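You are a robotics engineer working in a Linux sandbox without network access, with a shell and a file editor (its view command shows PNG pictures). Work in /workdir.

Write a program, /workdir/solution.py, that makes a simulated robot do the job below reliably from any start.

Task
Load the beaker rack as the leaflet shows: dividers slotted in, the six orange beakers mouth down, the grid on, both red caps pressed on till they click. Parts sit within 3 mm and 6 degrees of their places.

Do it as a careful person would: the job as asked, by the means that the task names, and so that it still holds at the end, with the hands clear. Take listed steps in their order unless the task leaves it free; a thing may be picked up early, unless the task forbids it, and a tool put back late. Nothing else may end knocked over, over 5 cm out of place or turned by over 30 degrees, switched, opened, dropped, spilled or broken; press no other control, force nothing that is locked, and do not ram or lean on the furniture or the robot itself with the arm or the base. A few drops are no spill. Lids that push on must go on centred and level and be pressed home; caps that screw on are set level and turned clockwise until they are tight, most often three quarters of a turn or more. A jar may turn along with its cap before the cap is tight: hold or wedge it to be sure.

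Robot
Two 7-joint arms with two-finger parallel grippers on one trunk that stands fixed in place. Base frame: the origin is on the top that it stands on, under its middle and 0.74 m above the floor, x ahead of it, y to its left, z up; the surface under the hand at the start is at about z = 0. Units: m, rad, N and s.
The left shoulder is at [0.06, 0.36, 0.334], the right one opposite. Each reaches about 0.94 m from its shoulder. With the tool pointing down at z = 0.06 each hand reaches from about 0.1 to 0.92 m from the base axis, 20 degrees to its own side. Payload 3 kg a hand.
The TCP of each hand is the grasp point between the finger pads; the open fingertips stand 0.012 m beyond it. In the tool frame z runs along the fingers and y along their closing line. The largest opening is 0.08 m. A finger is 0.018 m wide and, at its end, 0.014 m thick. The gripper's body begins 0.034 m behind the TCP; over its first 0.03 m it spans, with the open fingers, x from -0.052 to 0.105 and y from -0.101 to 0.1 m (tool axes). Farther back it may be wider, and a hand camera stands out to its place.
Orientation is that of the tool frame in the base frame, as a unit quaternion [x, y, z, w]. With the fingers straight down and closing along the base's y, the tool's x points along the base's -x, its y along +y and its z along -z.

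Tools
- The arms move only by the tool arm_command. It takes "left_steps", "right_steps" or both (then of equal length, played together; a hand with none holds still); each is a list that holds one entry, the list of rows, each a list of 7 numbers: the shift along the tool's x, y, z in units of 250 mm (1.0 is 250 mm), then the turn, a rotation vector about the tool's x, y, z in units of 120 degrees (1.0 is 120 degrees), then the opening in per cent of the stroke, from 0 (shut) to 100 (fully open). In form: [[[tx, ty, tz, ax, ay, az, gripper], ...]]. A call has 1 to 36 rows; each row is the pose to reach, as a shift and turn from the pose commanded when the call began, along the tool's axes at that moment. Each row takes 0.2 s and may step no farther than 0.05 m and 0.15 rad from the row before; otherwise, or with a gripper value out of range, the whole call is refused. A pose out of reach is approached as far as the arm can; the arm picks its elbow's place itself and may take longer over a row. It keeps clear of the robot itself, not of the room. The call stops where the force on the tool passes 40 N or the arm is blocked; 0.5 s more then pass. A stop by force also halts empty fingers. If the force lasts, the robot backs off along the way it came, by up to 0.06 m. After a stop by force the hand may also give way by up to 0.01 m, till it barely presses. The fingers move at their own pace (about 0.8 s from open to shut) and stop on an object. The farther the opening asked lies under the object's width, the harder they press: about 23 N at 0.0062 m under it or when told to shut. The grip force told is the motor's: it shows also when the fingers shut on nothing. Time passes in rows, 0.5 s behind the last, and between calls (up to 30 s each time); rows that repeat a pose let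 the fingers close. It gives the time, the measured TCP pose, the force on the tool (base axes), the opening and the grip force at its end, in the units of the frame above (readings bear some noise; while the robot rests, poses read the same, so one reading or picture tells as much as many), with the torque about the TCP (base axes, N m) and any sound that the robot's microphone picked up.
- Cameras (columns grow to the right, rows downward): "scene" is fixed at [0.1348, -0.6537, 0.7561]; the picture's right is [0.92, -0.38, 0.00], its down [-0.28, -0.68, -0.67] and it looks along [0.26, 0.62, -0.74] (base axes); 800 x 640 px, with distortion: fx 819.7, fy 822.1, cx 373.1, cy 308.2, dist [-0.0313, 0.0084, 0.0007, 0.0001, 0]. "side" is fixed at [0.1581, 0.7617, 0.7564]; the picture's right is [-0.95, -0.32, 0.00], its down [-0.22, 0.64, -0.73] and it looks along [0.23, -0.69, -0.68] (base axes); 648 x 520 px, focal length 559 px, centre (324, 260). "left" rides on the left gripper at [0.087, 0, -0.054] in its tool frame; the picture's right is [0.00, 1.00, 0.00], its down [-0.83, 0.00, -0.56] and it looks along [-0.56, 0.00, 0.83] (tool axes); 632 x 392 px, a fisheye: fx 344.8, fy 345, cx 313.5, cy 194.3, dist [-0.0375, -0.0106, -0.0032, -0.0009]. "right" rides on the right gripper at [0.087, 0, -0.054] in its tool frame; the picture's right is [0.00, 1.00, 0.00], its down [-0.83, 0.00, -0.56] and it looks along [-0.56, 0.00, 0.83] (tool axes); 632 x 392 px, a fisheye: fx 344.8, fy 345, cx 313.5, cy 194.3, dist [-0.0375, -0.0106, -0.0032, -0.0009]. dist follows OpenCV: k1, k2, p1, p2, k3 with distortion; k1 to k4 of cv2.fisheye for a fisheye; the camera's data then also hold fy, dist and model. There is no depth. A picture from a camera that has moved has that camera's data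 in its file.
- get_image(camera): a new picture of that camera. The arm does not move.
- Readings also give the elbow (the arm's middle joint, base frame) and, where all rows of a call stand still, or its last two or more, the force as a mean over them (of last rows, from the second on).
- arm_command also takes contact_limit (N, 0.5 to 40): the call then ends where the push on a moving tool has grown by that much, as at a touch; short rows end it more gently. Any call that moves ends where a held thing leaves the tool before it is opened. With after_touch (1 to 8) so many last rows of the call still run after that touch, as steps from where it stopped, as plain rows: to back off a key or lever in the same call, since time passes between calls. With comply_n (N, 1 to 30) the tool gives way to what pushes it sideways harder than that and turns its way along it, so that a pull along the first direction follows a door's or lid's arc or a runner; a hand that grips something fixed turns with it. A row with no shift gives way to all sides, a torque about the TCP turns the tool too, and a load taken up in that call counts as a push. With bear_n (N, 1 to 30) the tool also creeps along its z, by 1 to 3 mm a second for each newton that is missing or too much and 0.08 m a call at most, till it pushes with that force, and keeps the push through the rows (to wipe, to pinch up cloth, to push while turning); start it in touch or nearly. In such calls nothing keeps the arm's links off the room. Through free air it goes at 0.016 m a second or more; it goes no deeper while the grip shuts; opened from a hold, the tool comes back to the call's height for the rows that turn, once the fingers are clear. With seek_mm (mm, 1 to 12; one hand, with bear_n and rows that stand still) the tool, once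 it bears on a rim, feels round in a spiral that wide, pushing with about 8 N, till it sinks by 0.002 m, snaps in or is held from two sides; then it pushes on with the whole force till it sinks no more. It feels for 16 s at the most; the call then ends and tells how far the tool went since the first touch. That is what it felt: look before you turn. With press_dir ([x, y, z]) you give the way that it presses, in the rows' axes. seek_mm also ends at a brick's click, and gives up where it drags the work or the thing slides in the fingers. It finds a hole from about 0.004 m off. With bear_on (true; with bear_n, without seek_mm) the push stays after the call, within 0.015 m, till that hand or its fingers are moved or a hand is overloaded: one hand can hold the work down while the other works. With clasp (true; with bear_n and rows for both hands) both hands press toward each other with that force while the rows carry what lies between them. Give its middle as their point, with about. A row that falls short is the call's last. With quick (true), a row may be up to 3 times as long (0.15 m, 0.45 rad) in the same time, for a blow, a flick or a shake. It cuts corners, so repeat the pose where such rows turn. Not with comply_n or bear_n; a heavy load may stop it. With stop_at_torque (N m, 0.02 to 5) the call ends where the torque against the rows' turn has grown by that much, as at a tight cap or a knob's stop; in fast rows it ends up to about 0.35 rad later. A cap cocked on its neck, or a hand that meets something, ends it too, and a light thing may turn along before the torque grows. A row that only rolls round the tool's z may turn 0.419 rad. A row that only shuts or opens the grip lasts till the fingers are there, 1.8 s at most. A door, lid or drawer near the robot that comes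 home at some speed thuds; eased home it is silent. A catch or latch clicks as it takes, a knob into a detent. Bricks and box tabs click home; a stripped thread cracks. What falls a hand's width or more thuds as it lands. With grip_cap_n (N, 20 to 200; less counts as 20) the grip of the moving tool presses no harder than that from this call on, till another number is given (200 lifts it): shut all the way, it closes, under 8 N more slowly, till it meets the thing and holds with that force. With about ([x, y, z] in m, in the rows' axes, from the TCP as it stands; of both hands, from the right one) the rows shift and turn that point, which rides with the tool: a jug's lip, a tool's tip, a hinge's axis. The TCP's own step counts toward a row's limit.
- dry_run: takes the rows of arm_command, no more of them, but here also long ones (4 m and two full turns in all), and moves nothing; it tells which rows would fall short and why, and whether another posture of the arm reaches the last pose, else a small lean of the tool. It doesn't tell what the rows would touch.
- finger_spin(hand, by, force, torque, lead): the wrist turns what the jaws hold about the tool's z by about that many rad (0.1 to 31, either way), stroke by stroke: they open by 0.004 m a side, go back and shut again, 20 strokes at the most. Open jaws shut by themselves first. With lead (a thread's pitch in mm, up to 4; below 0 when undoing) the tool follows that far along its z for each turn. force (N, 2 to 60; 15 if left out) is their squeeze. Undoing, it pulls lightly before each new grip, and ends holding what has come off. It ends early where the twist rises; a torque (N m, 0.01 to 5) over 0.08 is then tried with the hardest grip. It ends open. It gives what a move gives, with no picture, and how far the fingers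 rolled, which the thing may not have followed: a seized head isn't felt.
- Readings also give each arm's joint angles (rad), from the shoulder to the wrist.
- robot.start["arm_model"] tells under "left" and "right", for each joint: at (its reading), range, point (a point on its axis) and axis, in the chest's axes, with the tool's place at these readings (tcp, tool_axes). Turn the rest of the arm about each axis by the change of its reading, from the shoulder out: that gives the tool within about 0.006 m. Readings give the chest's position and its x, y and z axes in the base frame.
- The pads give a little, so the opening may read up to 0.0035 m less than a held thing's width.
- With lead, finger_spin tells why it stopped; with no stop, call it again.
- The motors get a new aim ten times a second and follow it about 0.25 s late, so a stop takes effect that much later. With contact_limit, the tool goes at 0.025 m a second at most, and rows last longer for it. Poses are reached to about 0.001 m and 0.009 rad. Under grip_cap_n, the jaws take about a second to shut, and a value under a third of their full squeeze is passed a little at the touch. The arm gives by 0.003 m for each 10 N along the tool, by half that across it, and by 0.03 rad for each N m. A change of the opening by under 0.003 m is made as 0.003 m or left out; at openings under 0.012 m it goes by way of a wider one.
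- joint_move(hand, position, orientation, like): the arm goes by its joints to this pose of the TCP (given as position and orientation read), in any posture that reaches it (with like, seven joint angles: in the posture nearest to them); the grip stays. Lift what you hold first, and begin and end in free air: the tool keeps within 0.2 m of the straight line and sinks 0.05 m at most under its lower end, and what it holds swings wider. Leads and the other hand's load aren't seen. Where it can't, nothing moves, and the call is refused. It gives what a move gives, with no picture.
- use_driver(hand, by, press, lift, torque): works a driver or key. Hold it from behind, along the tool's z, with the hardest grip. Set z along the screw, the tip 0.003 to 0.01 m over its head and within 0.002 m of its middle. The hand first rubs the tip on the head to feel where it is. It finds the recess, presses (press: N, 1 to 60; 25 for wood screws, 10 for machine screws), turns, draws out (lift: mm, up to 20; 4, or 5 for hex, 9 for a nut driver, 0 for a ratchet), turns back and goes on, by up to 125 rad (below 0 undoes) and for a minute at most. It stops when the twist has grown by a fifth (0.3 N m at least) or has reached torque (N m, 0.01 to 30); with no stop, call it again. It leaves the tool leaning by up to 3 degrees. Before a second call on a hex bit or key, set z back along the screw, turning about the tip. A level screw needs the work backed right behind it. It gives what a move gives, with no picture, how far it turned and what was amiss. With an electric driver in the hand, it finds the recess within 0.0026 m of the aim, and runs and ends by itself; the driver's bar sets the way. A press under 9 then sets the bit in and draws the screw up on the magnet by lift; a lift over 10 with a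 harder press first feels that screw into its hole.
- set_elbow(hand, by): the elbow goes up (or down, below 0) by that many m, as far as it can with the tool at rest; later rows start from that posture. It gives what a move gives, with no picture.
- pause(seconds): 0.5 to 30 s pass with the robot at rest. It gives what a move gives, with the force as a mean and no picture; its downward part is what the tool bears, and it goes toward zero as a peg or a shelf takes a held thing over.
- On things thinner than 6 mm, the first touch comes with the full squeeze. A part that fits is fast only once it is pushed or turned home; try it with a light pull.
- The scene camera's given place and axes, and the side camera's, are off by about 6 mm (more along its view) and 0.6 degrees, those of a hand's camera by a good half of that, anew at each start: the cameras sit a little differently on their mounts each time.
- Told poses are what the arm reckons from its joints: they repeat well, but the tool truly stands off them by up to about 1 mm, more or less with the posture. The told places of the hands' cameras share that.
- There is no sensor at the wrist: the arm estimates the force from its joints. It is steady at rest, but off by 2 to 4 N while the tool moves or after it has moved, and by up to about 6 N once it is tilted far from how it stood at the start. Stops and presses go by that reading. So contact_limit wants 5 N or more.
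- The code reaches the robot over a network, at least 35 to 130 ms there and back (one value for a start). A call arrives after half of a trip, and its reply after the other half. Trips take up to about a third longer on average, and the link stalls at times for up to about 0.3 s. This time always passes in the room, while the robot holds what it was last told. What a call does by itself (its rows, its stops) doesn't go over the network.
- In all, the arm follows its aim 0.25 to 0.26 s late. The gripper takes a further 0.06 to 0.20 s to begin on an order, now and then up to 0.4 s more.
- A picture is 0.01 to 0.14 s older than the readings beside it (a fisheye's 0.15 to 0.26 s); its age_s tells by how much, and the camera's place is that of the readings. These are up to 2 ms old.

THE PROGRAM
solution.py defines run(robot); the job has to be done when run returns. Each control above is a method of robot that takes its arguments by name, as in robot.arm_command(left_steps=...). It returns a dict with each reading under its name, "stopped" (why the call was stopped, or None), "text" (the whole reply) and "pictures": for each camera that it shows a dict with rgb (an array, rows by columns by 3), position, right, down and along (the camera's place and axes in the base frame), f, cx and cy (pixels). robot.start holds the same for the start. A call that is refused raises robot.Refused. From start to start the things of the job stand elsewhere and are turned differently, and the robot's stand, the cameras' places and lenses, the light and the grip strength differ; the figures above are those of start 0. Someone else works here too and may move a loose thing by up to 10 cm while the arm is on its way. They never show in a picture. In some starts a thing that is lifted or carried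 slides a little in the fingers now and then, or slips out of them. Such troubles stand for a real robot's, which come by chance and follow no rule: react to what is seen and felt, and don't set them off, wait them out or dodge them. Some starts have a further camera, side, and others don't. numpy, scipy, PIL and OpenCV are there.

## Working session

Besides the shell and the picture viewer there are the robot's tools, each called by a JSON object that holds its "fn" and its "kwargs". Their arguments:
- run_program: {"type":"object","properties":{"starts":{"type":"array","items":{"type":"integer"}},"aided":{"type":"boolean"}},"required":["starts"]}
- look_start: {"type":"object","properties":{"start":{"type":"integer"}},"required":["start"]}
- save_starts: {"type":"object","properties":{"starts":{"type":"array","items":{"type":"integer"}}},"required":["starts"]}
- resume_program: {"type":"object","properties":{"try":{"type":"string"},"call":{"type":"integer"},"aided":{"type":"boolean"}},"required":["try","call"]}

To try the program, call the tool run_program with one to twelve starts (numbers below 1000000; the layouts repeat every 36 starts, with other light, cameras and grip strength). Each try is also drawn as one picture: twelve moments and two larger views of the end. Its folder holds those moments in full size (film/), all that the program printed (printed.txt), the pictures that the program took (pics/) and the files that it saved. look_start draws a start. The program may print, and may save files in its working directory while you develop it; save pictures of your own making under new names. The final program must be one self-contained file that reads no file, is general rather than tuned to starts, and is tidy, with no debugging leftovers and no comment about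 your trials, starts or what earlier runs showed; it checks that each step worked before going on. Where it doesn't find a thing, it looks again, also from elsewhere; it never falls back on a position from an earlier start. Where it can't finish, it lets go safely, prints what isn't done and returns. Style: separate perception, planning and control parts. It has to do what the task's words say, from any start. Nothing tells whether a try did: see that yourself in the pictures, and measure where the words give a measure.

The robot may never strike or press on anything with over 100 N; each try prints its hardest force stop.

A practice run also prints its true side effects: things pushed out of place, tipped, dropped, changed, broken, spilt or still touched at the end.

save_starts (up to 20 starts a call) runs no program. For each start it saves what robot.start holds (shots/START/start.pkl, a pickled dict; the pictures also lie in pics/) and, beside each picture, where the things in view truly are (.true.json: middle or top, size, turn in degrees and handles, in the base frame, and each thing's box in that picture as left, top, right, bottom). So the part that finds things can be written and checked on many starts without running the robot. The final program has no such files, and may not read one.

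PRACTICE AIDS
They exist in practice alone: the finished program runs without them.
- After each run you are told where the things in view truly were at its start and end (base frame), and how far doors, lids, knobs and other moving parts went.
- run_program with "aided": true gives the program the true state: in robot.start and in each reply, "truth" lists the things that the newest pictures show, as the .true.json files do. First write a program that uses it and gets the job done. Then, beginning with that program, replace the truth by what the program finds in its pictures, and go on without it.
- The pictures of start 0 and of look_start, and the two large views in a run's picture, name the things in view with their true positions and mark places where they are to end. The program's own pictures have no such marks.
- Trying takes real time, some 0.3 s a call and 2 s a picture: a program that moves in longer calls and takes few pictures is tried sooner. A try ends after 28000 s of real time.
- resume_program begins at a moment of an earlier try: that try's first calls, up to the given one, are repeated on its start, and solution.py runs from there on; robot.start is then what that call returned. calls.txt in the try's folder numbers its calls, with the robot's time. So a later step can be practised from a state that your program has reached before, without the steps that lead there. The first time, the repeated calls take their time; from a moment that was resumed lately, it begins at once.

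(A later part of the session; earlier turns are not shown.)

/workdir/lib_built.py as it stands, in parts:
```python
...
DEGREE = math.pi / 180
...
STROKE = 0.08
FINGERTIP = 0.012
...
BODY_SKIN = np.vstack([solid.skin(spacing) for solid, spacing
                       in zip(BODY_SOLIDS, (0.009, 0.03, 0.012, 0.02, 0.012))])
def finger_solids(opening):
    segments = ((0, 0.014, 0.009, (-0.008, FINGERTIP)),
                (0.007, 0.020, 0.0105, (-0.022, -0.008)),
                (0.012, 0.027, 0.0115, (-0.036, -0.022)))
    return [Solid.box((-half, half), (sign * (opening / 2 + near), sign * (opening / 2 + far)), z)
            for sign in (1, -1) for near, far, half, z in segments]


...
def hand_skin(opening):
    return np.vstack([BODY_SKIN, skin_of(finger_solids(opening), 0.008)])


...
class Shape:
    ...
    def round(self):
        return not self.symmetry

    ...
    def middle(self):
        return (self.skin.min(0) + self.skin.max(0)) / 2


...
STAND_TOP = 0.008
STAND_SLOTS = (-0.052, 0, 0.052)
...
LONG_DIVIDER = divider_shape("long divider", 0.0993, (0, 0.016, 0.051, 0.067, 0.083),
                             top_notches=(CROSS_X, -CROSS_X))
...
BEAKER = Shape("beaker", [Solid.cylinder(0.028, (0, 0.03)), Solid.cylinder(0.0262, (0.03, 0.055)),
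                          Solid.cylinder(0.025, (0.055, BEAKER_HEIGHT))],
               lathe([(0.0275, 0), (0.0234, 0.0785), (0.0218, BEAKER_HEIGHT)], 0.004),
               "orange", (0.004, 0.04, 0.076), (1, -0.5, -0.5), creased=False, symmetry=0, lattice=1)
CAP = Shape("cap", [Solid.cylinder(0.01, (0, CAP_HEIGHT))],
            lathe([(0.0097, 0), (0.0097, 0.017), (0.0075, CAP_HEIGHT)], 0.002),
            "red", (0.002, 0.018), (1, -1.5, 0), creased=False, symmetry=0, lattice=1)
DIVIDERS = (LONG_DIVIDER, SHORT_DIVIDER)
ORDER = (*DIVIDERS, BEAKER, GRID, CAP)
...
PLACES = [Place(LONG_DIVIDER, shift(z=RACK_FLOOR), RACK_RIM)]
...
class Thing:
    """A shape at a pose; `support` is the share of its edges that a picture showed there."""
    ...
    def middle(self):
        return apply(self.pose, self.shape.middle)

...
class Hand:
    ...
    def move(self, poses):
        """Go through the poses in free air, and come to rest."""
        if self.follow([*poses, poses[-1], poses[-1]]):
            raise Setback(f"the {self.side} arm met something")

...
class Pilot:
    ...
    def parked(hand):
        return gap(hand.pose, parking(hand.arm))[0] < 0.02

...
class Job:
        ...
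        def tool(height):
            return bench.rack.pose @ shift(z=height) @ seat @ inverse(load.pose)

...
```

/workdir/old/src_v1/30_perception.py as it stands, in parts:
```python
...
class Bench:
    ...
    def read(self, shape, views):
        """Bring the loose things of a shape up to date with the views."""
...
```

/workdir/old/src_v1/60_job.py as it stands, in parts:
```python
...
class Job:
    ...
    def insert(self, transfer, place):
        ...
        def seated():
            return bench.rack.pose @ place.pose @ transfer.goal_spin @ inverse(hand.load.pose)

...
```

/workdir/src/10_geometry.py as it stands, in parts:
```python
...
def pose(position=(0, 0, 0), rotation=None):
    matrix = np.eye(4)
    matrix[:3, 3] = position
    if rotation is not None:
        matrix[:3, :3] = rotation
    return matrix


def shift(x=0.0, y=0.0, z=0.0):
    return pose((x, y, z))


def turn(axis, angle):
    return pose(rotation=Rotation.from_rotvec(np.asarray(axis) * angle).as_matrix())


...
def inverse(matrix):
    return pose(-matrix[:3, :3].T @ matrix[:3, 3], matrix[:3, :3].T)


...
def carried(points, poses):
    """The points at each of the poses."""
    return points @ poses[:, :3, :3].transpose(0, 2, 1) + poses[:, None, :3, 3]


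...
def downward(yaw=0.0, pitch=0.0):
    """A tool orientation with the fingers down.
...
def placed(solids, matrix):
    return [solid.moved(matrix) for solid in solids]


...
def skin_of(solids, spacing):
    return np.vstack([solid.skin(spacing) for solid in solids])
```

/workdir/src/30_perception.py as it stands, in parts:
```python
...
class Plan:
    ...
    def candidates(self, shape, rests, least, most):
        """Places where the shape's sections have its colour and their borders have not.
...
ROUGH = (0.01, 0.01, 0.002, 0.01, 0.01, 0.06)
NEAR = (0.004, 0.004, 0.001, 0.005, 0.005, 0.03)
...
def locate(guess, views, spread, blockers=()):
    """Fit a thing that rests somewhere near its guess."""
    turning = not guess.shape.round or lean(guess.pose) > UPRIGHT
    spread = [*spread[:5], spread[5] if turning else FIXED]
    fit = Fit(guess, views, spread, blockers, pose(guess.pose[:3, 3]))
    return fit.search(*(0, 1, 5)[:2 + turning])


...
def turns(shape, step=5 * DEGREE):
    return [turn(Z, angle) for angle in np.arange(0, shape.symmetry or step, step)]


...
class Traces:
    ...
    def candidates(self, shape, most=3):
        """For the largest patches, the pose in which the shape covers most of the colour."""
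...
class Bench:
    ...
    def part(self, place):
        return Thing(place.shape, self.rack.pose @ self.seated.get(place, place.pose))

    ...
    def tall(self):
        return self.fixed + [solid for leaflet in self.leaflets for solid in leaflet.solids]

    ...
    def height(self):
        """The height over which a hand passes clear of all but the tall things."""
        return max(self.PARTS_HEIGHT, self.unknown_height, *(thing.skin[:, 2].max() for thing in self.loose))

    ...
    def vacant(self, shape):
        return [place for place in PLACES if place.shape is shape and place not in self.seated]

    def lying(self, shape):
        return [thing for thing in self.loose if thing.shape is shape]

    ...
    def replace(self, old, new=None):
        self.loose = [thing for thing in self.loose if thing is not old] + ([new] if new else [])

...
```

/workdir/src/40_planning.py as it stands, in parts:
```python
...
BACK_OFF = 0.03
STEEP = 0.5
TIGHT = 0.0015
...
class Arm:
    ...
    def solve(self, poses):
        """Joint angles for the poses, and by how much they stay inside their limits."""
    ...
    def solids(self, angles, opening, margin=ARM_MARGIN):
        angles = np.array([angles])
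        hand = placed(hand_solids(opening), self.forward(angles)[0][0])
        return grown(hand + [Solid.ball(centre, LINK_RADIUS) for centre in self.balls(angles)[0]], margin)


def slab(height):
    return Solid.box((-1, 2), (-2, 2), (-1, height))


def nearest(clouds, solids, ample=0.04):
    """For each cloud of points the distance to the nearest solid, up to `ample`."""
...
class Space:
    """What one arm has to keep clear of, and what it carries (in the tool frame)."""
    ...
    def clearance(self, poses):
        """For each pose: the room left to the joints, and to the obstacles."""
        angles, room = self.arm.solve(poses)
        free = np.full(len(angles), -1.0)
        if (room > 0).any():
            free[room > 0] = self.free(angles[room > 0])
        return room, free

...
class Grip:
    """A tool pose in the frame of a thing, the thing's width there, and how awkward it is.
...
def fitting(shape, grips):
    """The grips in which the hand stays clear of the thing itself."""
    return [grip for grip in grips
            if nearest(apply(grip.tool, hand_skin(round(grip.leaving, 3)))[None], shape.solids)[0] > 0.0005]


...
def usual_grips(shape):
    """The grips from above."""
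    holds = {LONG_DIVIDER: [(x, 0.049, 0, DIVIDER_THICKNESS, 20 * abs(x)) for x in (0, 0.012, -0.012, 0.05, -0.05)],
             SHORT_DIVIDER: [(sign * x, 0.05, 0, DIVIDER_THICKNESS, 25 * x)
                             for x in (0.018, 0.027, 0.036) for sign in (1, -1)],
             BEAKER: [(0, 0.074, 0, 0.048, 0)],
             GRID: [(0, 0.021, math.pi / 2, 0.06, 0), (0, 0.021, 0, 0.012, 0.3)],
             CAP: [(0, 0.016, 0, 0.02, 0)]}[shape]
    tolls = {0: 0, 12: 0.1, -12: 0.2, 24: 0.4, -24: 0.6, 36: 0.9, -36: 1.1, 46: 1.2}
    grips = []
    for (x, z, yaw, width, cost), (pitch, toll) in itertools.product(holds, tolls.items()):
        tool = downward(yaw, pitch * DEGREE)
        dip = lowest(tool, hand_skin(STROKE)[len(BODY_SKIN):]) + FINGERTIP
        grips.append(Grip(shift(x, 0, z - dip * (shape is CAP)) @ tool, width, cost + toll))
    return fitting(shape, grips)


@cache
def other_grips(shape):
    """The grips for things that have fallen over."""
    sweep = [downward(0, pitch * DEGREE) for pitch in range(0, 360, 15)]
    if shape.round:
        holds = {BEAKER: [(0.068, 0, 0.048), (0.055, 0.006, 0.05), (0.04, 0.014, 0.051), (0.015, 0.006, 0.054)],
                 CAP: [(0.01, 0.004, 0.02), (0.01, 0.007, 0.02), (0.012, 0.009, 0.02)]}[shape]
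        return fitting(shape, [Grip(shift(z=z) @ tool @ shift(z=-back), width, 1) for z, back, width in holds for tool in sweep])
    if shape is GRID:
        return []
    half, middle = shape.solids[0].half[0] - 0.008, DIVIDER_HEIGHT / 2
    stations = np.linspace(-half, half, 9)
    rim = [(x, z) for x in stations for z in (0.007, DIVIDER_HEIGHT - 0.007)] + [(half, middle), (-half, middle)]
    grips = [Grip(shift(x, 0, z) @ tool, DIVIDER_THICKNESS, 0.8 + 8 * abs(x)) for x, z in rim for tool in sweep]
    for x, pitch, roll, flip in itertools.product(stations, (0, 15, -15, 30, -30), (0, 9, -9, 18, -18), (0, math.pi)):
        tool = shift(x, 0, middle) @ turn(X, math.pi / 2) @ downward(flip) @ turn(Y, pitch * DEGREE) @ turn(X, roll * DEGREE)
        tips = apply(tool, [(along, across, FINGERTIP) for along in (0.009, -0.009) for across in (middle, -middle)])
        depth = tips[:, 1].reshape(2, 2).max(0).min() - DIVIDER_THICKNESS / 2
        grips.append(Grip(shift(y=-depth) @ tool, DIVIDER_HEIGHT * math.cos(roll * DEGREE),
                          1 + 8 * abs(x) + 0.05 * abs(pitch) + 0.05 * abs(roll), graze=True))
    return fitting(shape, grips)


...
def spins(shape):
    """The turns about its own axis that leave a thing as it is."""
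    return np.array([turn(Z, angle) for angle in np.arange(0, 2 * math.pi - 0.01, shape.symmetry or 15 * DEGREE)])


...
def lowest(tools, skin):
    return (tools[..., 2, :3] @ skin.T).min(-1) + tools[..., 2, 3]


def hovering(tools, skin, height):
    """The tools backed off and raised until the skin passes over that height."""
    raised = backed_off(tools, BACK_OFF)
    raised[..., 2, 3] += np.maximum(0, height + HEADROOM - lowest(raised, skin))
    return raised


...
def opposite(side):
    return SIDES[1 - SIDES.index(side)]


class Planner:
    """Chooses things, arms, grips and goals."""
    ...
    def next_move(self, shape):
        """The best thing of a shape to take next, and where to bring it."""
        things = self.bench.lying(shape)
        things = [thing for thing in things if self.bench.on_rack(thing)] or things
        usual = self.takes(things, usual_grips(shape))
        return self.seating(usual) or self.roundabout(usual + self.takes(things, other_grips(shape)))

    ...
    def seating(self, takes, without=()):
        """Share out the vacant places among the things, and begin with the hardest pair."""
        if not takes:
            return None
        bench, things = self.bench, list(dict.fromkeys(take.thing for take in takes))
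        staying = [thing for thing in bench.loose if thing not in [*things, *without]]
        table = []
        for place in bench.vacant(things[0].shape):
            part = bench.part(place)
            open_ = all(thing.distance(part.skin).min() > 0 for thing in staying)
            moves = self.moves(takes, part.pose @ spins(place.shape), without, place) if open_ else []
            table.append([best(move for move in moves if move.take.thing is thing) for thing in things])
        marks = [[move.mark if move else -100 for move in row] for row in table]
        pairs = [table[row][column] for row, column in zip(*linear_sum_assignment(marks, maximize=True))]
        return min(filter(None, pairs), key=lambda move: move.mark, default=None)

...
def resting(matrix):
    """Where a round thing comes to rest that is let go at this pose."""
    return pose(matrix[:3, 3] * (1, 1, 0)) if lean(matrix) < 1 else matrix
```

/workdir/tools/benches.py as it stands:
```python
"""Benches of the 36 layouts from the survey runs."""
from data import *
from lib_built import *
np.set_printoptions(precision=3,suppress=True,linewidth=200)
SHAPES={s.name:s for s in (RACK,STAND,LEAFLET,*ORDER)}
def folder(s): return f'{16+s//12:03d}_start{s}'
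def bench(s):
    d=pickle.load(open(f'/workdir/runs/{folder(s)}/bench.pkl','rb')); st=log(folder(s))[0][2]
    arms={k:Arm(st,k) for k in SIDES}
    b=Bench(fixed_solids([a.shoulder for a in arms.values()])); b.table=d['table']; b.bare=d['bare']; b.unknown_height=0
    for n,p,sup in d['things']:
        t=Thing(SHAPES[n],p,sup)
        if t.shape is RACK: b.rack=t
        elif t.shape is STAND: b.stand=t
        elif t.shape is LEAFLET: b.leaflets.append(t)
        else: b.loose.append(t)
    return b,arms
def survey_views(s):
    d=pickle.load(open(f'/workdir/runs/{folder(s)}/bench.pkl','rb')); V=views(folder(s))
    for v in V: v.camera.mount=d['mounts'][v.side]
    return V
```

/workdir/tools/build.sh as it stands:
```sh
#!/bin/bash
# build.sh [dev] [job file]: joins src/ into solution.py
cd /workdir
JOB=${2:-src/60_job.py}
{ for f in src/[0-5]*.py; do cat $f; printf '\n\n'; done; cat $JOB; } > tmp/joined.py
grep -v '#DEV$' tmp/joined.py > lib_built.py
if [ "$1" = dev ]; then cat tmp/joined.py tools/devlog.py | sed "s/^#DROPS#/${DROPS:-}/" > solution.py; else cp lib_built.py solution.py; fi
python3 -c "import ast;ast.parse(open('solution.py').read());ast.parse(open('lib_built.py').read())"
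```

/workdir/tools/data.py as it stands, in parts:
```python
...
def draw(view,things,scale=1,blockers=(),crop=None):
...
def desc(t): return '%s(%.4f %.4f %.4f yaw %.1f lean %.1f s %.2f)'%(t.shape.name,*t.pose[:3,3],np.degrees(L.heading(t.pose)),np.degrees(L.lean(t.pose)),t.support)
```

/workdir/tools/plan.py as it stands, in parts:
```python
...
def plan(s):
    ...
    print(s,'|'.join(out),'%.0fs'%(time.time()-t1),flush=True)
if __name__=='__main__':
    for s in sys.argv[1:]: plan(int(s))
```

```bash
cd /workdir; cat > tools/why.py <<'EOF'
from plan import *
def why(P,b,arms,shape,poses,grips,jaws,without):
    rows=[]
    for side,arm in arms.items():
        near=b.solids(*without)+[slab(0)]; high=[slab(b.height()),*b.tall(),*P.parked[opposite(side)]]
        for g in grips:
            tools=poses@g.tool
            ang,room=arm.solve(tools)
            ok=(room>0)&(tools[:,2,2]<-STEEP+0.2)
            name='%s z%.0f/%.0f'%(side,g.tool[2,3]*1e3,np.degrees(np.arcsin(g.tool[2,0])))
            if not ok.any(): continue
            low=Space(arm,near,getattr(g,jaws))
            f=nearest(carried(low.skin,tools[ok]),near,0.02); f2=low.clearance(tools[ok])[1]
            ab=Space(arm,high,STROKE,placed(shape.solids,inverse(g.tool)))
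            tr,tf=ab.clearance(hovering(tools[ok],ab.skin,b.height()))
            m=np.min([f,f2,tf-0.01,(tr-0.02)/10],axis=0); k=np.argmax(m)
            rows.append((m[k],'    %s n%d spin %d hand %.0f link %.0f room %.2f top %.2f %.0f %s'%(name,ok.sum(),np.flatnonzero(ok)[k],f[k]*1e3,f2[k]*1e3,room[ok][k],tr[k],tf[k]*1e3,ang[ok][k].round(2))))
    for m,r in sorted(rows,reverse=True)[:7]: print(r)
if __name__=='__main__':
  for s,xy in ((4,(0.198,-0.308)),(22,(0.2,0.286)),(34,(0.19,-0.424))):
    b,arms=bench(s); P=Planner(arms,b)
    t=min(b.loose,key=lambda t:np.linalg.norm(t.middle[:2]-xy))
    b.loose=[x for x in b.loose if x is t or ORDER.index(x.shape)>ORDER.index(t.shape)]
    b.seated={p:p.pose for p in PLACES[:8 if t.shape is BEAKER else 11]}
    print(s,t.middle,b.rack.middle)
    why(P,b,arms,t.shape,t.pose@spins(t.shape),usual_grips(t.shape)+other_grips(t.shape),'taking',[t])
EOF
timeout 200 python3 tools/why.py; echo; PARK=85 timeout 200 python3 tools/why.py
```

```text
4 [ 0.198 -0.308  0.039] [ 0.207 -0.164  0.056]
    right z47/60 n14 spin 22 hand 11 link 11 room 0.20 top 0.12 17 [-0.08  0.32  0.    2.81  0.43  1.06  0.01]
    right z58/60 n12 spin 22 hand 11 link 11 room 0.17 top 0.11 17 [-0.08  0.27  0.    2.84  0.44  1.08  0.02]
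    right z68/60 n12 spin 22 hand 13 link 13 room 0.14 top 0.10 17 [-0.07  0.22  0.    2.86  0.44  1.1   0.03]
    left z59/-45 n8 spin 11 hand 2 link 2 room 0.07 top 0.13 17 [ 1.19  1.13  0.    1.02  0.6   1.53 -2.41]
    left z68/-45 n8 spin 11 hand 2 link 2 room 0.11 top 0.14 15 [ 1.2   1.1   0.    1.06  0.61  1.53 -2.41]
    left z50/-45 n8 spin 11 hand 1 link 1 room 0.02 top 0.10 17 [ 1.19  1.17  0.    0.97  0.6   1.54 -2.41]
    right z50/45 n8 spin 23 hand 1 link 1 room 0.06 top 0.03 15 [0.11 0.14 0.   2.95 0.35 0.84 0.03]
22 [0.2   0.286 0.01 ] [0.186 0.076 0.056]
    left z18/45 n13 spin 1 hand -0 link -0 room 0.11 top 0.02 17 [ 0.23  0.29  0.    2.9   0.51  0.75 -0.02]
    left z15/45 n13 spin 1 hand -1 link -1 room 0.11 top 0.01 17 [ 0.23  0.3   0.    2.89  0.52  0.74 -0.03]
    left z19/46 n13 spin 1 hand -0 link -0 room 0.11 top 0.01 17 [ 0.23  0.29  0.    2.9   0.52  0.76 -0.03]
    left z13/45 n13 spin 23 hand -3 link -3 room 0.15 top 0.07 17 [ 0.41  0.32  0.    2.86  0.15  0.75 -0.  ]
    right z15/45 n16 spin 23 hand -2 link -2 room 0.60 top 0.71 5 [1.18 0.93 0.   1.55 0.95 1.04 0.78]
    right z18/45 n16 spin 23 hand -2 link -2 room 0.61 top 0.71 3 [1.18 0.92 0.   1.56 0.95 1.05 0.78]
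    right z13/45 n16 spin 23 hand -3 link -3 room 0.60 top 0.71 3 [1.19 0.93 0.   1.55 0.96 1.04 0.78]
34 [ 0.19  -0.424  0.039] [ 0.265 -0.232  0.056]
    right z47/60 n14 spin 22 hand 16 link 16 room 0.27 top 0.22 17 [-0.49  0.34  0.    2.73  0.03  1.11  0.01]
    right z58/60 n12 spin 22 hand 10 link 10 room 0.24 top 0.20 17 [-0.49  0.29  0.    2.77  0.03  1.13  0.01]
    right z68/60 n12 spin 22 hand 11 link 11 room 0.22 top 0.19 17 [-0.49  0.25  0.    2.79  0.03  1.15  0.01]
    right z59/-45 n6 spin 10 hand 5 link 5 room 0.06 top 0.06 17 [-0.48  0.09  0.    2.95  0.03  0.88 -3.13]
    right z50/45 n8 spin 22 hand 4 link 4 room 0.08 top 0.07 15 [-0.48  0.14  0.    2.92  0.03  0.86  0.01]
    right z50/-45 n8 spin 9 hand 3 link 3 room 0.07 top 0.06 17 [-0.59  0.14  0.    2.93  0.18  0.85 -3.12]
    right z68/-45 n5 spin 10 hand 3 link 3 room 0.04 top 0.06 17 [-0.48  0.04  0.    2.97  0.03  0.91 -3.13]

4 [ 0.198 -0.308  0.039] [ 0.207 -0.164  0.056]
    right z47/60 n14 spin 22 hand 11 link 11 room 0.20 top 0.12 17 [-0.08  0.32  0.    2.81  0.43  1.06  0.01]
    right z58/60 n12 spin 22 hand 11 link 11 room 0.17 top 0.11 17 [-0.08  0.27  0.    2.84  0.44  1.08  0.02]
    right z68/60 n12 spin 22 hand 13 link 13 room 0.14 top 0.10 17 [-0.07  0.22  0.    2.86  0.44  1.1   0.03]
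    left z59/-45 n8 spin 11 hand 2 link 2 room 0.07 top 0.13 13 [ 1.19  1.13  0.    1.02  0.6   1.53 -2.41]
    left z50/-45 n8 spin 11 hand 1 link 1 room 0.02 top 0.10 17 [ 1.19  1.17  0.    0.97  0.6   1.54 -2.41]
    right z50/45 n8 spin 23 hand 1 link 1 room 0.06 top 0.03 15 [0.11 0.14 0.   2.95 0.35 0.84 0.03]
    right z50/-45 n8 spin 11 hand 1 link 1 room 0.06 top 0.03 17 [ 0.11  0.14  0.    2.95  0.35  0.84 -3.11]
22 [0.2   0.286 0.01 ] [0.186 0.076 0.056]
    left z18/45 n13 spin 1 hand -0 link -0 room 0.11 top 0.02 17 [ 0.23  0.29  0.    2.9   0.51  0.75 -0.02]
    left z15/45 n13 spin 1 hand -1 link -1 room 0.11 top 0.01 17 [ 0.23  0.3   0.    2.89  0.52  0.74 -0.03]
    left z19/46 n13 spin 1 hand -0 link -0 room 0.11 top 0.01 17 [ 0.23  0.29  0.    2.9   0.52  0.76 -0.03]
    left z13/45 n13 spin 23 hand -3 link -3 room 0.15 top 0.07 17 [ 0.41  0.32  0.    2.86  0.15  0.75 -0.  ]
    right z20/-30 n16 spin 8 hand -3 link -3 room 0.82 top 0.90 14 [ 1.37  0.77  0.    1.85  1.26  0.36 -1.9 ]
    right z19/-24 n18 spin 8 hand -4 link -4 room 0.79 top 0.92 10 [ 1.38  0.78  0.    1.84  0.97  0.33 -1.62]
    right z16/-30 n16 spin 8 hand -4 link -4 room 0.81 top 0.90 13 [ 1.37  0.78  0.    1.84  1.27  0.36 -1.9 ]
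34 [ 0.19  -0.424  0.039] [ 0.265 -0.232  0.056]
    right z47/60 n14 spin 22 hand 16 link 16 room 0.27 top 0.22 17 [-0.49  0.34  0.    2.73  0.03  1.11  0.01]
    right z58/60 n12 spin 22 hand 10 link 10 room 0.24 top 0.20 17 [-0.49  0.29  0.    2.77  0.03  1.13  0.01]
    right z68/60 n12 spin 22 hand 11 link 11 room 0.22 top 0.19 17 [-0.49  0.25  0.    2.79  0.03  1.15  0.01]
    right z59/-45 n6 spin 10 hand 5 link 5 room 0.06 top 0.06 17 [-0.48  0.09  0.    2.95  0.03  0.88 -3.13]
    right z50/45 n8 spin 22 hand 4 link 4 room 0.08 top 0.07 15 [-0.48  0.14  0.    2.92  0.03  0.86  0.01]
    right z50/-45 n8 spin 9 hand 3 link 3 room 0.07 top 0.06 17 [-0.59  0.14  0.    2.93  0.18  0.85 -3.12]
    right z68/-45 n5 spin 10 hand 3 link 3 room 0.04 top 0.06 17 [-0.48  0.04  0.    2.97  0.03  0.91 -3.13]/workdir/tools/why.py:10: RuntimeWarning: invalid value encountered in arcsin
  name='%s z%.0f/%.0f'%(side,g.tool[2,3]*1e3,np.degrees(np.arcsin(g.tool[2,0])))
/workdir/tools/why.py:10: RuntimeWarning: invalid value encountered in arcsin
  name='%s z%.0f/%.0f'%(side,g.tool[2,3]*1e3,np.degrees(np.arcsin(g.tool[2,0])))
```

```bash
cd /workdir; sed -i 's/^STEEP = 0.5/STEEP = 0.45/' src/40_planning.py; tools/build.sh dev; cat > tmp/t.py <<'EOF'
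import sys; sys.path.insert(0,'tools')
from why import *
b,arms=bench(22); P=Planner(arms,b)
t=min(b.loose,key=lambda t:np.linalg.norm(t.middle[:2]-(0.2,0.286)))
b.loose=[t]; b.seated={p:p.pose for p in PLACES[:11]}
print(b.stand.middle)
sp=np.array([turn(Z,a*DEGREE) for a in range(0,360,5)])
groups={'stand':b.stand.solids,'rack':b.solids(t,b.stand)[len(b.tall()):],'fixed':b.fixed,'floor':[slab(0)]}
for side,arm in arms.items():
  for pitch in (0,8,-8,16,-16,24,-24,30,-30,36,-36,40,46,52):
    tool=downward(0,pitch*DEGREE); dip=lowest(tool, hand_skin(STROKE)[len(BODY_SKIN):])+FINGERTIP
    g=Grip(shift(z=0.016-dip)@tool,0.02); tools=t.pose@sp@g.tool
    ang,room=arm.solve(tools); ok=room>0
    if not ok.any(): continue
    low=Space(arm,b.solids(t),g.taking); high=[slab(b.height()),*b.tall(),*P.parked[opposite(side)]]
    F={k:nearest(carried(low.skin,tools[ok]),v,0.02) for k,v in groups.items()}
    f2=low.clearance(tools[ok])[1]
    ab=Space(arm,high,STROKE,placed(CAP.solids,inverse(g.tool))); tr,tf=ab.clearance(hovering(tools[ok],ab.skin,b.height()))
    k=np.argmax(np.min([f2,tf-0.01,(tr-0.02)/10],axis=0))
    print(side,pitch,np.flatnonzero(ok)[k]*5,{n:round(v[k]*1e3) for n,v in F.items()},round(f2[k]*1e3),'top',tr[k].round(2),round(tf[k]*1e3),ang[ok][k].round(2))
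EOF
python3 tmp/t.py;  PARK=85 python3 tmp/t.py | grep right; timeout 200 python3 tools/plan.py 4 34
```

```text
[0.334 0.28  0.01 ]
right 0 55 {'stand': 20, 'rack': 0, 'fixed': -26, 'floor': 3} -26 top 0.82 -45 [1.36 0.81 0.   1.72 0.   0.6  0.39]
right 8 325 {'stand': 20, 'rack': -6, 'fixed': -26, 'floor': 3} -26 top 0.07 -39 [1.35 0.8  0.   1.76 0.26 0.54 1.74]
right -8 120 {'stand': 20, 'rack': -1, 'fixed': 19, 'floor': 4} -1 top 0.91 -30 [ 1.35  0.79  0.    1.8   0.22  0.45 -0.94]
right 16 315 {'stand': 20, 'rack': -2, 'fixed': -16, 'floor': 3} -16 top 0.08 -31 [1.35 0.79 0.   1.8  0.56 0.46 1.64]
right -16 105 {'stand': 20, 'rack': -11, 'fixed': 14, 'floor': 3} -11 top 0.91 -18 [ 1.38  0.77  0.    1.88  0.5   0.26 -0.92]
right 24 300 {'stand': 17, 'rack': -4, 'fixed': 4, 'floor': 4} -4 top 0.06 -25 [1.38 0.78 0.   1.85 0.97 0.33 1.52]
right -24 95 {'stand': 20, 'rack': -13, 'fixed': 4, 'floor': 3} -13 top 0.7 -9 [ 1.44  0.79  0.    1.88  1.    0.11 -1.2 ]
right 30 260 {'stand': 13, 'rack': 4, 'fixed': -13, 'floor': 3} -24 top 0.01 -13 [ 1.32  0.81  0.    2.02 -0.19 -0.21 -3.02]
right -30 85 {'stand': 15, 'rack': -11, 'fixed': -7, 'floor': 2} -19 top 0.51 -6 [ 1.49  0.82  0.    1.79  1.59 -0.   -1.58]
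right 36 345 {'stand': 6, 'rack': -6, 'fixed': 14, 'floor': 3} -6 top 0.75 -13 [1.23 0.87 0.   1.61 0.84 0.91 0.87]
right -36 165 {'stand': -2, 'rack': -6, 'fixed': 20, 'floor': -10} -6 top 0.75 3 [ 1.23  0.87  0.    1.61  0.84  0.91 -2.27]
right 40 345 {'stand': 2, 'rack': -3, 'fixed': 20, 'floor': 3} -3 top 0.74 -8 [1.21 0.89 0.   1.59 0.9  0.97 0.83]
right 46 345 {'stand': -1, 'rack': -2, 'fixed': 20, 'floor': 3} -2 top 0.71 0 [1.19 0.92 0.   1.56 0.97 1.06 0.77]
right 52 345 {'stand': -2, 'rack': -2, 'fixed': 20, 'floor': 2} -2 top 0.69 5 [1.16 0.96 0.   1.51 1.03 1.15 0.73]
left 8 30 {'stand': 20, 'rack': 0, 'fixed': -12, 'floor': 3} -12 top -1.0 -1000 [ 0.81  0.24  0.    3.    2.03  0.15 -0.71]
left -8 60 {'stand': 20, 'rack': -5, 'fixed': -25, 'floor': 3} -25 top -1.0 -1000 [ 0.24  0.23  0.    2.99 -2.28  0.18 -2.71]
left 36 0 {'stand': 7, 'rack': -2, 'fixed': 16, 'floor': 3} -2 top -0.05 -1000 [ 0.38  0.21  0.    2.99  0.41  0.58 -0.03]
left -36 105 {'stand': 9, 'rack': -13, 'fixed': 20, 'floor': -10} -13 top -0.1 -1000 [ 0.65  0.21  0.    3.   -0.72  0.58 -3.06]
left 40 350 {'stand': 2, 'rack': -2, 'fixed': 20, 'floor': 3} -2 top 0.0 17 [ 0.4   0.24  0.    2.94  0.23  0.66 -0.01]
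left 46 10 {'stand': 2, 'rack': 0, 'fixed': 20, 'floor': 3} 0 top 0.03 17 [ 0.26  0.29  0.    2.89  0.45  0.76 -0.02]
left 52 25 {'stand': 0, 'rack': 17, 'fixed': 20, 'floor': 3} 0 top 0.03 17 [ 0.13  0.35  0.    2.86  0.59  0.85 -0.04]
right 0 40 {'stand': 20, 'rack': 7, 'fixed': -29, 'floor': 3} -29 top 0.82 -40 [1.36 0.81 0.   1.72 0.   0.6  0.65]
right 8 325 {'stand': 20, 'rack': -6, 'fixed': -26, 'floor': 3} -26 top 0.07 -20 [1.35 0.8  0.   1.76 0.26 0.54 1.74]
right -8 135 {'stand': 20, 'rack': 3, 'fixed': 20, 'floor': 3} 3 top 0.89 -20 [ 1.35  0.8   0.    1.78  0.25  0.5  -1.22]
right 16 345 {'stand': 20, 'rack': -7, 'fixed': -17, 'floor': 3} -17 top 0.57 -9 [1.32 0.82 0.   1.7  0.47 0.67 1.2 ]
right -16 135 {'stand': 11, 'rack': -2, 'fixed': 20, 'floor': 3} -2 top 0.93 1 [ 1.35  0.79  0.    1.8   0.56  0.46 -1.51]
right 24 355 {'stand': 16, 'rack': -2, 'fixed': -3, 'floor': 3} -3 top 0.72 -11 [1.28 0.86 0.   1.61 0.57 0.84 0.95]
right -24 130 {'stand': 1, 'rack': 0, 'fixed': 20, 'floor': 3} 0 top 0.98 10 [ 1.35  0.78  0.    1.82  0.91  0.42 -1.74]
right 30 0 {'stand': 11, 'rack': -2, 'fixed': 7, 'floor': 3} -2 top 0.65 -9 [1.25 0.9  0.   1.53 0.61 0.98 0.83]
right -30 125 {'stand': 6, 'rack': -1, 'fixed': 20, 'floor': 2} -1 top 0.96 12 [ 1.35  0.78  0.    1.83  1.19  0.41 -1.92]
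right 36 10 {'stand': 6, 'rack': 0, 'fixed': 20, 'floor': 3} 0 top 0.49 -4 [1.22 0.99 0.   1.37 0.58 1.19 0.71]
right -36 120 {'stand': 9, 'rack': -2, 'fixed': 20, 'floor': -10} -2 top 0.92 17 [ 1.35  0.78  0.    1.83  1.48  0.41 -2.11]
right 40 15 {'stand': 2, 'rack': 1, 'fixed': 20, 'floor': 3} 1 top 0.38 -1 [1.21 1.06 0.   1.25 0.57 1.33 0.67]
right 46 20 {'stand': 2, 'rack': 6, 'fixed': 20, 'floor': 3} 2 top 0.21 3 [1.19 1.18 0.   1.04 0.57 1.53 0.63]
right 52 15 {'stand': -1, 'rack': 3, 'fixed': 20, 'floor': 3} -1 top 0.2 8 [1.16 1.22 0.   1.   0.67 1.59 0.67]
4 Ll12 6.1|Ls-12 5.2|Ls-12 5.2|Rb36 4.0|Rb-0 5.0|Lb12 5.1|Lb-0 5.2|Rb60 5.1 RELAY[ 0.193 -0.406]|Lb-12 4.7|NONE beaker[array([ 0.198, -0.308])]|Lg-0 6.1|Lc24 3.9|Lc12 4.4 26s
34 NONE long divider[]|Ls-12 5.1|Ls-12 5.2|Rb46 3.5|Rb46 3.9|Rb24 4.2|Rb-12 4.3|Rb-0 4.9|NONE beaker[array([ 0.19 , -0.424])]|Lg-12 5.2|Lc36 3.0|Lc-0 4.2 18s
```

```bash
cd /workdir; cat > tmp/t.py <<'EOF'
import sys; sys.path.insert(0,'tools')
from why import *
for s,xy in ((4,(0.198,-0.308)),(34,(0.19,-0.424))):
    b,arms=bench(s); P=Planner(arms,b)
    for shape in ORDER[:3]:
        while b.vacant(shape):
            t=P.next_move(shape) if b.lying(shape) else None
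            if t is None:
                if shape is BEAKER: break
                b.seated.update({p:p.pose for p in b.vacant(shape)}); break
            b.replace(t.take.thing)
            if t.place: b.seated[t.place]=t.place.pose
            else: b.loose.append(Thing(shape,resting(t.goal)))
    pl=b.vacant(BEAKER)[0]; print(s,'vacant',b.part(pl).middle)
    why(P,b,arms,BEAKER,b.part(pl).pose@spins(BEAKER),usual_grips(BEAKER),'leaving',[])
EOF
python3 tmp/t.py
```

```text
4 vacant [ 0.141 -0.201  0.046]
    left z74/-24 n17 spin 20 hand 2 link 2 room 0.29 top 0.64 11 [ 1.34  0.46  0.    2.23 -1.29  0.16  1.59]
    right z74/36 n4 spin 3 hand 1 link 1 room 0.01 top 0.06 14 [ 1.03 -0.08  0.    3.    0.14  0.84  0.08]
    right z74/46 n9 spin 3 hand -4 link -4 room 0.13 top 0.16 17 [1.01 0.05 0.   2.88 0.14 1.   0.06]
    left z74/-12 n19 spin 17 hand -1 link -1 room 0.68 top 0.72 3 [ 1.45  0.44  0.    2.28  0.23  0.22 -0.57]
    right z74/-36 n4 spin 17 hand -7 link -7 room 0.02 top 0.07 17 [ 1.19 -0.07  0.    2.99 -0.15  0.85 -3.16]
    left z74/-36 n13 spin 17 hand -7 link -7 room 0.63 top 0.59 17 [ 1.5   0.48  0.    2.15  2.12  0.18 -2.37]
    left z74/46 n23 spin 9 hand -3 link -3 room 0.78 top 0.67 -0 [ 1.49  0.46  0.    2.23 -1.91  0.56 -0.63]
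34 vacant [ 0.216 -0.29   0.047]
    right z74/36 n2 spin 21 hand 1 link 1 room 0.00 top 0.05 9 [ 0.46 -0.09  0.    3.01 -0.07  0.85 -0.03]
    left z74/-24 n18 spin 7 hand -3 link -3 room 0.64 top 0.64 10 [ 1.25  0.77  0.    1.59  0.49  0.97 -2.18]
    right z74/46 n8 spin 21 hand -4 link -4 room 0.12 top 0.15 17 [ 0.47  0.04  0.    2.89 -0.07  1.01 -0.02]
    left z74/-36 n11 spin 5 hand -7 link -7 room 0.19 top 0.17 15 [ 1.22  1.01  0.    1.14  0.4   1.49 -2.55]
    right z74/-36 n2 spin 9 hand -10 link -10 room 0.00 top 0.05 17 [ 0.46 -0.09  0.    3.01 -0.07  0.85 -3.17]
    left z74/46 n16 spin 0 hand -11 link -11 room 0.78 top 0.63 -5 [1.35 0.65 0.   1.88 1.98 0.34 0.81]
    left z74/36 n19 spin 0 hand -2 link -2 room 0.61 top 0.12 -6 [1.39 0.65 0.   1.89 1.54 0.23 1.27]
```

```bash
cd /workdir; python3 - <<'EOF'
p='src/40_planning.py'; s=open(p).read()
s=s.replace("BEAKER: [(0, 0.074, 0, 0.048, 0)],","BEAKER: [(0, 0.074, 0, 0.048, 0), (0, 0.081, 0, 0.048, 0.9)],")
s=s.replace("CAP: [(0, 0.016, 0, 0.02, 0)]}[shape]","CAP: [(0, 0.016, 0, 0.02, 0), (0, 0.02, 0, 0.02, 1.3)]}[shape]")
old=s[s.index("    tolls = {0: 0"):s.index("@cache\ndef other_grips")]
new='''    grips = []
    for (x, z, yaw, width, cost), pitch in itertools.product(holds, range(-40, 49, 8)):
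        tool = downward(yaw, pitch * DEGREE)
        dip = lowest(tool, skin_of(finger_solids(width), 1)) + FINGERTIP
        toll = (pitch / 40) ** 2 + max(0, -pitch / 120)
        grips.append(Grip(shift(x, 0, z - dip * (shape is CAP)) @ tool, width, cost + toll))
    return fitting(shape, grips)


'''
s=s.replace(old,new)
s=s.replace("shape.symmetry or 15 * DEGREE)])","shape.symmetry or 10 * DEGREE)])")
s=s.replace('''        marks = [[move.mark if move else -100 for move in row] for row in table]
''','''        marks = np.array([[move.mark if move else -100 for move in row] for row in table])
        marks -= 2 * marks.max(1, keepdims=True).clip(0)
''')
open(p,'w').write(s)
EOF
tools/build.sh dev; export OMP_NUM_THREADS=1 OPENBLAS_NUM_THREADS=1; (timeout 570 python3 tools/plan.py 4 22 1 3 9 32 > tmp/o1 2>&1 &) ; timeout 570 python3 tools/plan.py 34 14 35 16 10 25 > tmp/o2 2>&1; sleep 20; cat tmp/o1 tmp/o2 | sort -n | sed 's/ [4-6]\.[0-9]//g'
```

```text
1 Ll16|Ls-8|Ls-8|Rb40 3.6|Rb40 3.9|Rb24|Rb32|Rb-16|Rb-0|Lg-0|Lc16|Lc-0 32s
3 Rl8|Rs-8|Rs-8|Lb-0|Rb8|Rb-0|Lb-0|Lb-0|Rb60 RELAY[ 0.188 -0.284]|Lb-0|Rg-0|Rc8|Lc8 45s
4 Ll16|Ls-8|Ls-8|Rb40 3.5|Rb-0|Lb-8|Lb-0|Rb60 RELAY[ 0.193 -0.406]|Lb-8|Rb60 RELAY[ 0.198 -0.308]|Lb-8|Lg-0|Lc24|Lc8 44s
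9 Rl16|Ls24|Rs-8|Lb16|Lb-0|Lb-0|Rb-0|Rb-0|Lb-45 RELAY[ 0.155 -0.244]|Lb-0|Lg-0|Lc-0|Lc-0 47s
10 Ll8|Ls-8|Ls-8|Lb-40 3.5|Lb40 3.7|Rb24|Lb8|Rb-0|Lb8|Lg-0|Lc24|Lc-0 41s
14 Rl8|Ls24|Ls24|Lb-40 3.5|Lb-16|Lb8|Lb-0|Rb-0|Rb-0|Lg-0|Rc-0|Lc24 45s
16 Ll8|Ls-8|Ls-8|Rb48 3.1|Lb-32|Rb32|Rb-0|Lb8|Lb-0|Lg-8|Lc24|Lc-0 38s
22 Rl8|Ls24|Rs-8|Lb-24|Rb24|Lb-0|Lb-0|Rb-0|Rb-0|Rg-0|Rc24 3.5|NONE cap[array([0.2  , 0.286])] 41s
25 Rl8|Ls24|Rs-8|Rb40 3.6|Lb8|Lb-8|Lb-0|Rb-0|Rb-0|Rg-0|Rc16|Lc-0 47s
32 Ll24|Ls-8|Ls-8|Rb48 2.7|Rb48 3.7|Rb-32|Rb40|Rb24|Rb8|Lg-0|Lc32|Lc16 31s
34 NONE long divider[]|Ls-16|Ls-8|Rb48 3.2|Rb40|Rb40|Rb24|Rb-24|Rb60 RELAY[ 0.19  -0.424]|Rb24 3.6|Lg16|Lc40 3.7|Lc-0 30s
35 Rl8|Ls24|Rs-8|Rb48 3.1|Lb8|Lb-0|Lb-0|Rb-0|Rb-0|Rg8|Rc40 2.6|Lc8 48s
```

```bash
cd /workdir; cat > tmp/t.py <<'EOF'
import sys; sys.path.insert(0,'tools')
from why import *
b,arms=bench(22); P=Planner(arms,b)
t=min(b.loose,key=lambda t:np.linalg.norm(t.middle[:2]-(0.2,0.286)))
b.loose=[t]; b.seated={p:p.pose for p in PLACES[:11]}
sp=np.array([turn(Z,a*DEGREE) for a in range(0,360,5)])
groups={'stand':b.stand.solids,'rack':b.solids(t,b.stand)[len(b.tall()):],'fixed':b.fixed,'floor':[slab(0)]}
for side,arm in arms.items():
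  for pitch in (-8,-16,-24,-32,40,44,48,52,56,60,64):
    tool=downward(0,pitch*DEGREE)
    g=Grip(shift(z=0.022)@tool,0.02); tools=t.pose@sp@g.tool
    ang,room=arm.solve(tools); ok=room>0
    if not ok.any(): continue
    low=Space(arm,b.solids(t),g.taking); high=[slab(b.height()),*b.tall(),*P.parked[opposite(side)]]
    F={k:nearest(carried(low.skin,tools[ok]),v,0.02) for k,v in groups.items()}
    f2=low.clearance(tools[ok])[1]
    ab=Space(arm,high,STROKE,placed(CAP.solids,inverse(g.tool))); tr,tf=ab.clearance(hovering(tools[ok],ab.skin,b.height()))
    k=np.argmax(np.min([f2,tf-0.01,(tr-0.02)/3],axis=0))
    print(side,pitch,np.flatnonzero(ok)[k]*5,{n:round(v[k]*1e3) for n,v in F.items()},round(f2[k]*1e3),'top',tr[k].round(2),round(tf[k]*1e3),ang[ok][k].round(2))
EOF
python3 tmp/t.py; python3 -c "
import cv2,glob
f=sorted(glob.glob('runs/017_start22/pics/*.png')); print(f[:12])
a=cv2.imread(f[2]); b=cv2.imread([x for x in f if 'left' in x][2]); cv2.imwrite('tmp/a.png',cv2.hconcat([cv2.resize(a,(625,500)),cv2.resize(b,(806,500))]))"
```

```text
right -8 125 {'stand': 20, 'rack': 5, 'fixed': 20, 'floor': 8} 5 top 0.9 -31 [ 1.35  0.78  0.    1.8   0.23  0.48 -1.03]
right -16 110 {'stand': 20, 'rack': -5, 'fixed': 18, 'floor': 7} -5 top 0.95 -18 [ 1.37  0.77  0.    1.87  0.52  0.3  -1.03]
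right -24 95 {'stand': 20, 'rack': -11, 'fixed': 4, 'floor': 7} -11 top 0.7 -10 [ 1.44  0.78  0.    1.89  0.99  0.11 -1.19]
right -32 85 {'stand': 16, 'rack': -12, 'fixed': -6, 'floor': 1} -20 top 0.48 -9 [ 1.49  0.82  0.    1.76  1.8   0.   -1.8 ]
right 40 345 {'stand': 5, 'rack': -3, 'fixed': 20, 'floor': 6} -3 top 0.74 -10 [1.21 0.89 0.   1.6  0.89 0.97 0.83]
right 44 345 {'stand': 0, 'rack': -2, 'fixed': 20, 'floor': 7} -2 top 0.72 -5 [1.2  0.91 0.   1.57 0.94 1.03 0.79]
right 48 345 {'stand': -1, 'rack': -2, 'fixed': 20, 'floor': 7} -2 top 0.71 -1 [1.18 0.93 0.   1.55 0.99 1.09 0.76]
right 52 345 {'stand': -2, 'rack': -2, 'fixed': 20, 'floor': 6} -2 top 0.69 3 [1.16 0.95 0.   1.52 1.03 1.15 0.73]
right 56 345 {'stand': -2, 'rack': -2, 'fixed': 20, 'floor': 1} -2 top 0.67 7 [1.14 0.98 0.   1.49 1.06 1.21 0.71]
right 60 355 {'stand': 0, 'rack': -1, 'fixed': 20, 'floor': -3} -1 top 0.49 10 [1.12 1.09 0.   1.3  0.96 1.42 0.7 ]
right 64 345 {'stand': -3, 'rack': -2, 'fixed': 20, 'floor': -7} -3 top 0.63 15 [1.11 1.04 0.   1.43 1.13 1.34 0.67]
left -8 45 {'stand': 20, 'rack': 12, 'fixed': -32, 'floor': 8} -32 top -1.0 -1000 [ 0.26  0.21  0.    3.   -2.37  0.18 -2.86]
left 40 345 {'stand': 5, 'rack': -3, 'fixed': 20, 'floor': 6} -3 top 0.01 17 [ 0.42  0.23  0.    2.94  0.16  0.67 -0.  ]
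left 44 355 {'stand': 3, 'rack': -2, 'fixed': 20, 'floor': 7} -2 top 0.04 17 [ 0.35  0.27  0.    2.9   0.27  0.75 -0.  ]
left 48 10 {'stand': 2, 'rack': 0, 'fixed': 20, 'floor': 7} 0 top 0.05 17 [ 0.25  0.3   0.    2.88  0.43  0.81 -0.01]
left 52 25 {'stand': 2, 'rack': 18, 'fixed': 20, 'floor': 6} 2 top 0.03 17 [ 0.13  0.33  0.    2.86  0.58  0.86 -0.03]
left 56 15 {'stand': 0, 'rack': 5, 'fixed': 20, 'floor': 2} 0 top 0.11 17 [ 0.17  0.38  0.    2.8   0.44  0.95 -0.01]
left 60 10 {'stand': -1, 'rack': 0, 'fixed': 20, 'floor': -3} -1 top 0.16 17 [ 0.18  0.43  0.    2.74  0.36  1.02 -0.01]
left 64 45 {'stand': -1, 'rack': 20, 'fixed': 4, 'floor': -7} -1 top 0.04 17 [-0.1   0.45  0.    2.8   0.72  1.03 -0.08]
['runs/017_start22/pics/000_left.png', 'runs/017_start22/pics/000_right.png', 'runs/017_start22/pics/000_scene.png', 'runs/017_start22/pics/000_side.png', 'runs/017_start22/pics/007_right.png', 'runs/017_start22/pics/011_right.png', 'runs/017_start22/pics/016_left.png', 'runs/017_start22/pics/019_left.png', 'runs/017_start22/pics/023_left.png', 'runs/017_start22/pics/026_left.png', 'runs/017_start22/pics/030_left.png', 'runs/017_start22/pics/034_left.png']
```

View /workdir/tmp/a.png

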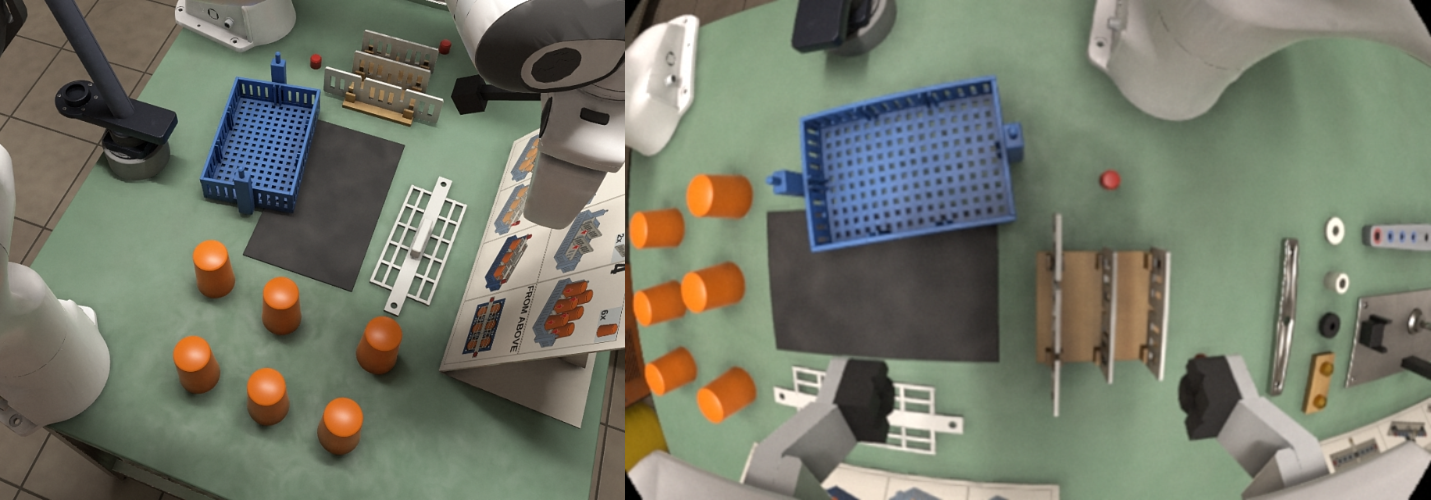

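```bash
cd /workdir; python3 - <<'EOF'
p='src/40_planning.py'; s=open(p).read()
s=s.replace("itertools.product(holds, range(-40, 49, 8))","itertools.product(holds, [*range(-40, 40, 8), *range(40, 57, 4)])")
s=s.replace("(0, 0.02, 0, 0.02, 1.3)]","(0, 0.021, 0, 0.02, 1.3)]")
open(p,'w').write(s)
EOF
tools/build.sh dev; timeout 200 python3 tools/plan.py 22 > tmp/o1 & 
cat > tmp/t.py <<'EOF'
import sys; sys.path.insert(0,'tools')
from benches import *
for s,shape in ((29,CAP),(34,LONG_DIVIDER)):
    b,arms=bench(s); V=survey_views(s); S=V[:4]
    if shape is CAP:
        b.loose=[t for t in b.loose if t.shape is not CAP]
        pl=b.plan(S,0.003); C=pl.candidates(CAP,turns(CAP),0.1,6); print([desc(c) for c in C]); F=[locate(g,S,ROUGH,pl.blockers) for g in C]; print([(desc(f),f.count) for f in F])
    else:
        F=[locate(Thing(sh,b.stand.pose@shift(0,y,STAND_TOP)),S,(0.01,0.01,*NEAR[2:])) for y in STAND_SLOTS for sh in DIVIDERS]; print([(desc(f),f.count) for f in F]); F=F[:2]
    ims=[draw(v,F) for v in S]
    cv2.imwrite(f'tmp/{"a" if s==29 else "b"}.png',np.vstack([np.hstack(ims[:2]),np.hstack(ims[2:])]))
EOF
python3 tmp/t.py; wait; cat tmp/o1
```

```text
['cap(0.5010 0.3160 0.0000 yaw -0.0 lean 0.0 s 0.64)', 'cap(0.3120 0.3970 0.0000 yaw -0.0 lean 0.0 s 0.39)', 'cap(0.2520 0.6850 0.0000 yaw -0.0 lean 0.0 s 0.12)']
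[('cap(0.4988 0.3151 0.0002 yaw 0.0 lean 0.2 s 0.96)', 232), ('cap(0.3117 0.3970 -0.0005 yaw -0.0 lean 0.2 s 0.49)', 232), ('cap(0.2540 0.6790 0.0019 yaw -0.0 lean 0.0 s 0.28)', 120)]
[('long divider(0.3360 -0.0205 0.0030 yaw -0.2 lean 0.4 s 0.67)', 877), ('short divider(0.3350 -0.0223 0.0069 yaw 0.0 lean 0.2 s 0.77)', 635), ('long divider(0.3366 0.0300 0.0072 yaw -0.0 lean 0.4 s 0.58)', 916), ('short divider(0.3355 0.0301 0.0072 yaw -0.1 lean 0.4 s 0.89)', 653), ('long divider(0.3257 0.0817 0.0068 yaw 0.2 lean 0.4 s 0.48)', 1124), ('short divider(0.3363 0.0822 0.0070 yaw -0.1 lean 0.5 s 0.82)', 762)]
22 Rl8 6.1|Ls24 5.1|Rs-8 5.1|Lb-24 4.6|Rb24 5.0|Lb-0 5.6|Lb-0 5.6|Rb-0 5.8|Rb-0 5.6|Rg-0 6.2|Lc52 1.1|Lc16 4.9 51s
```

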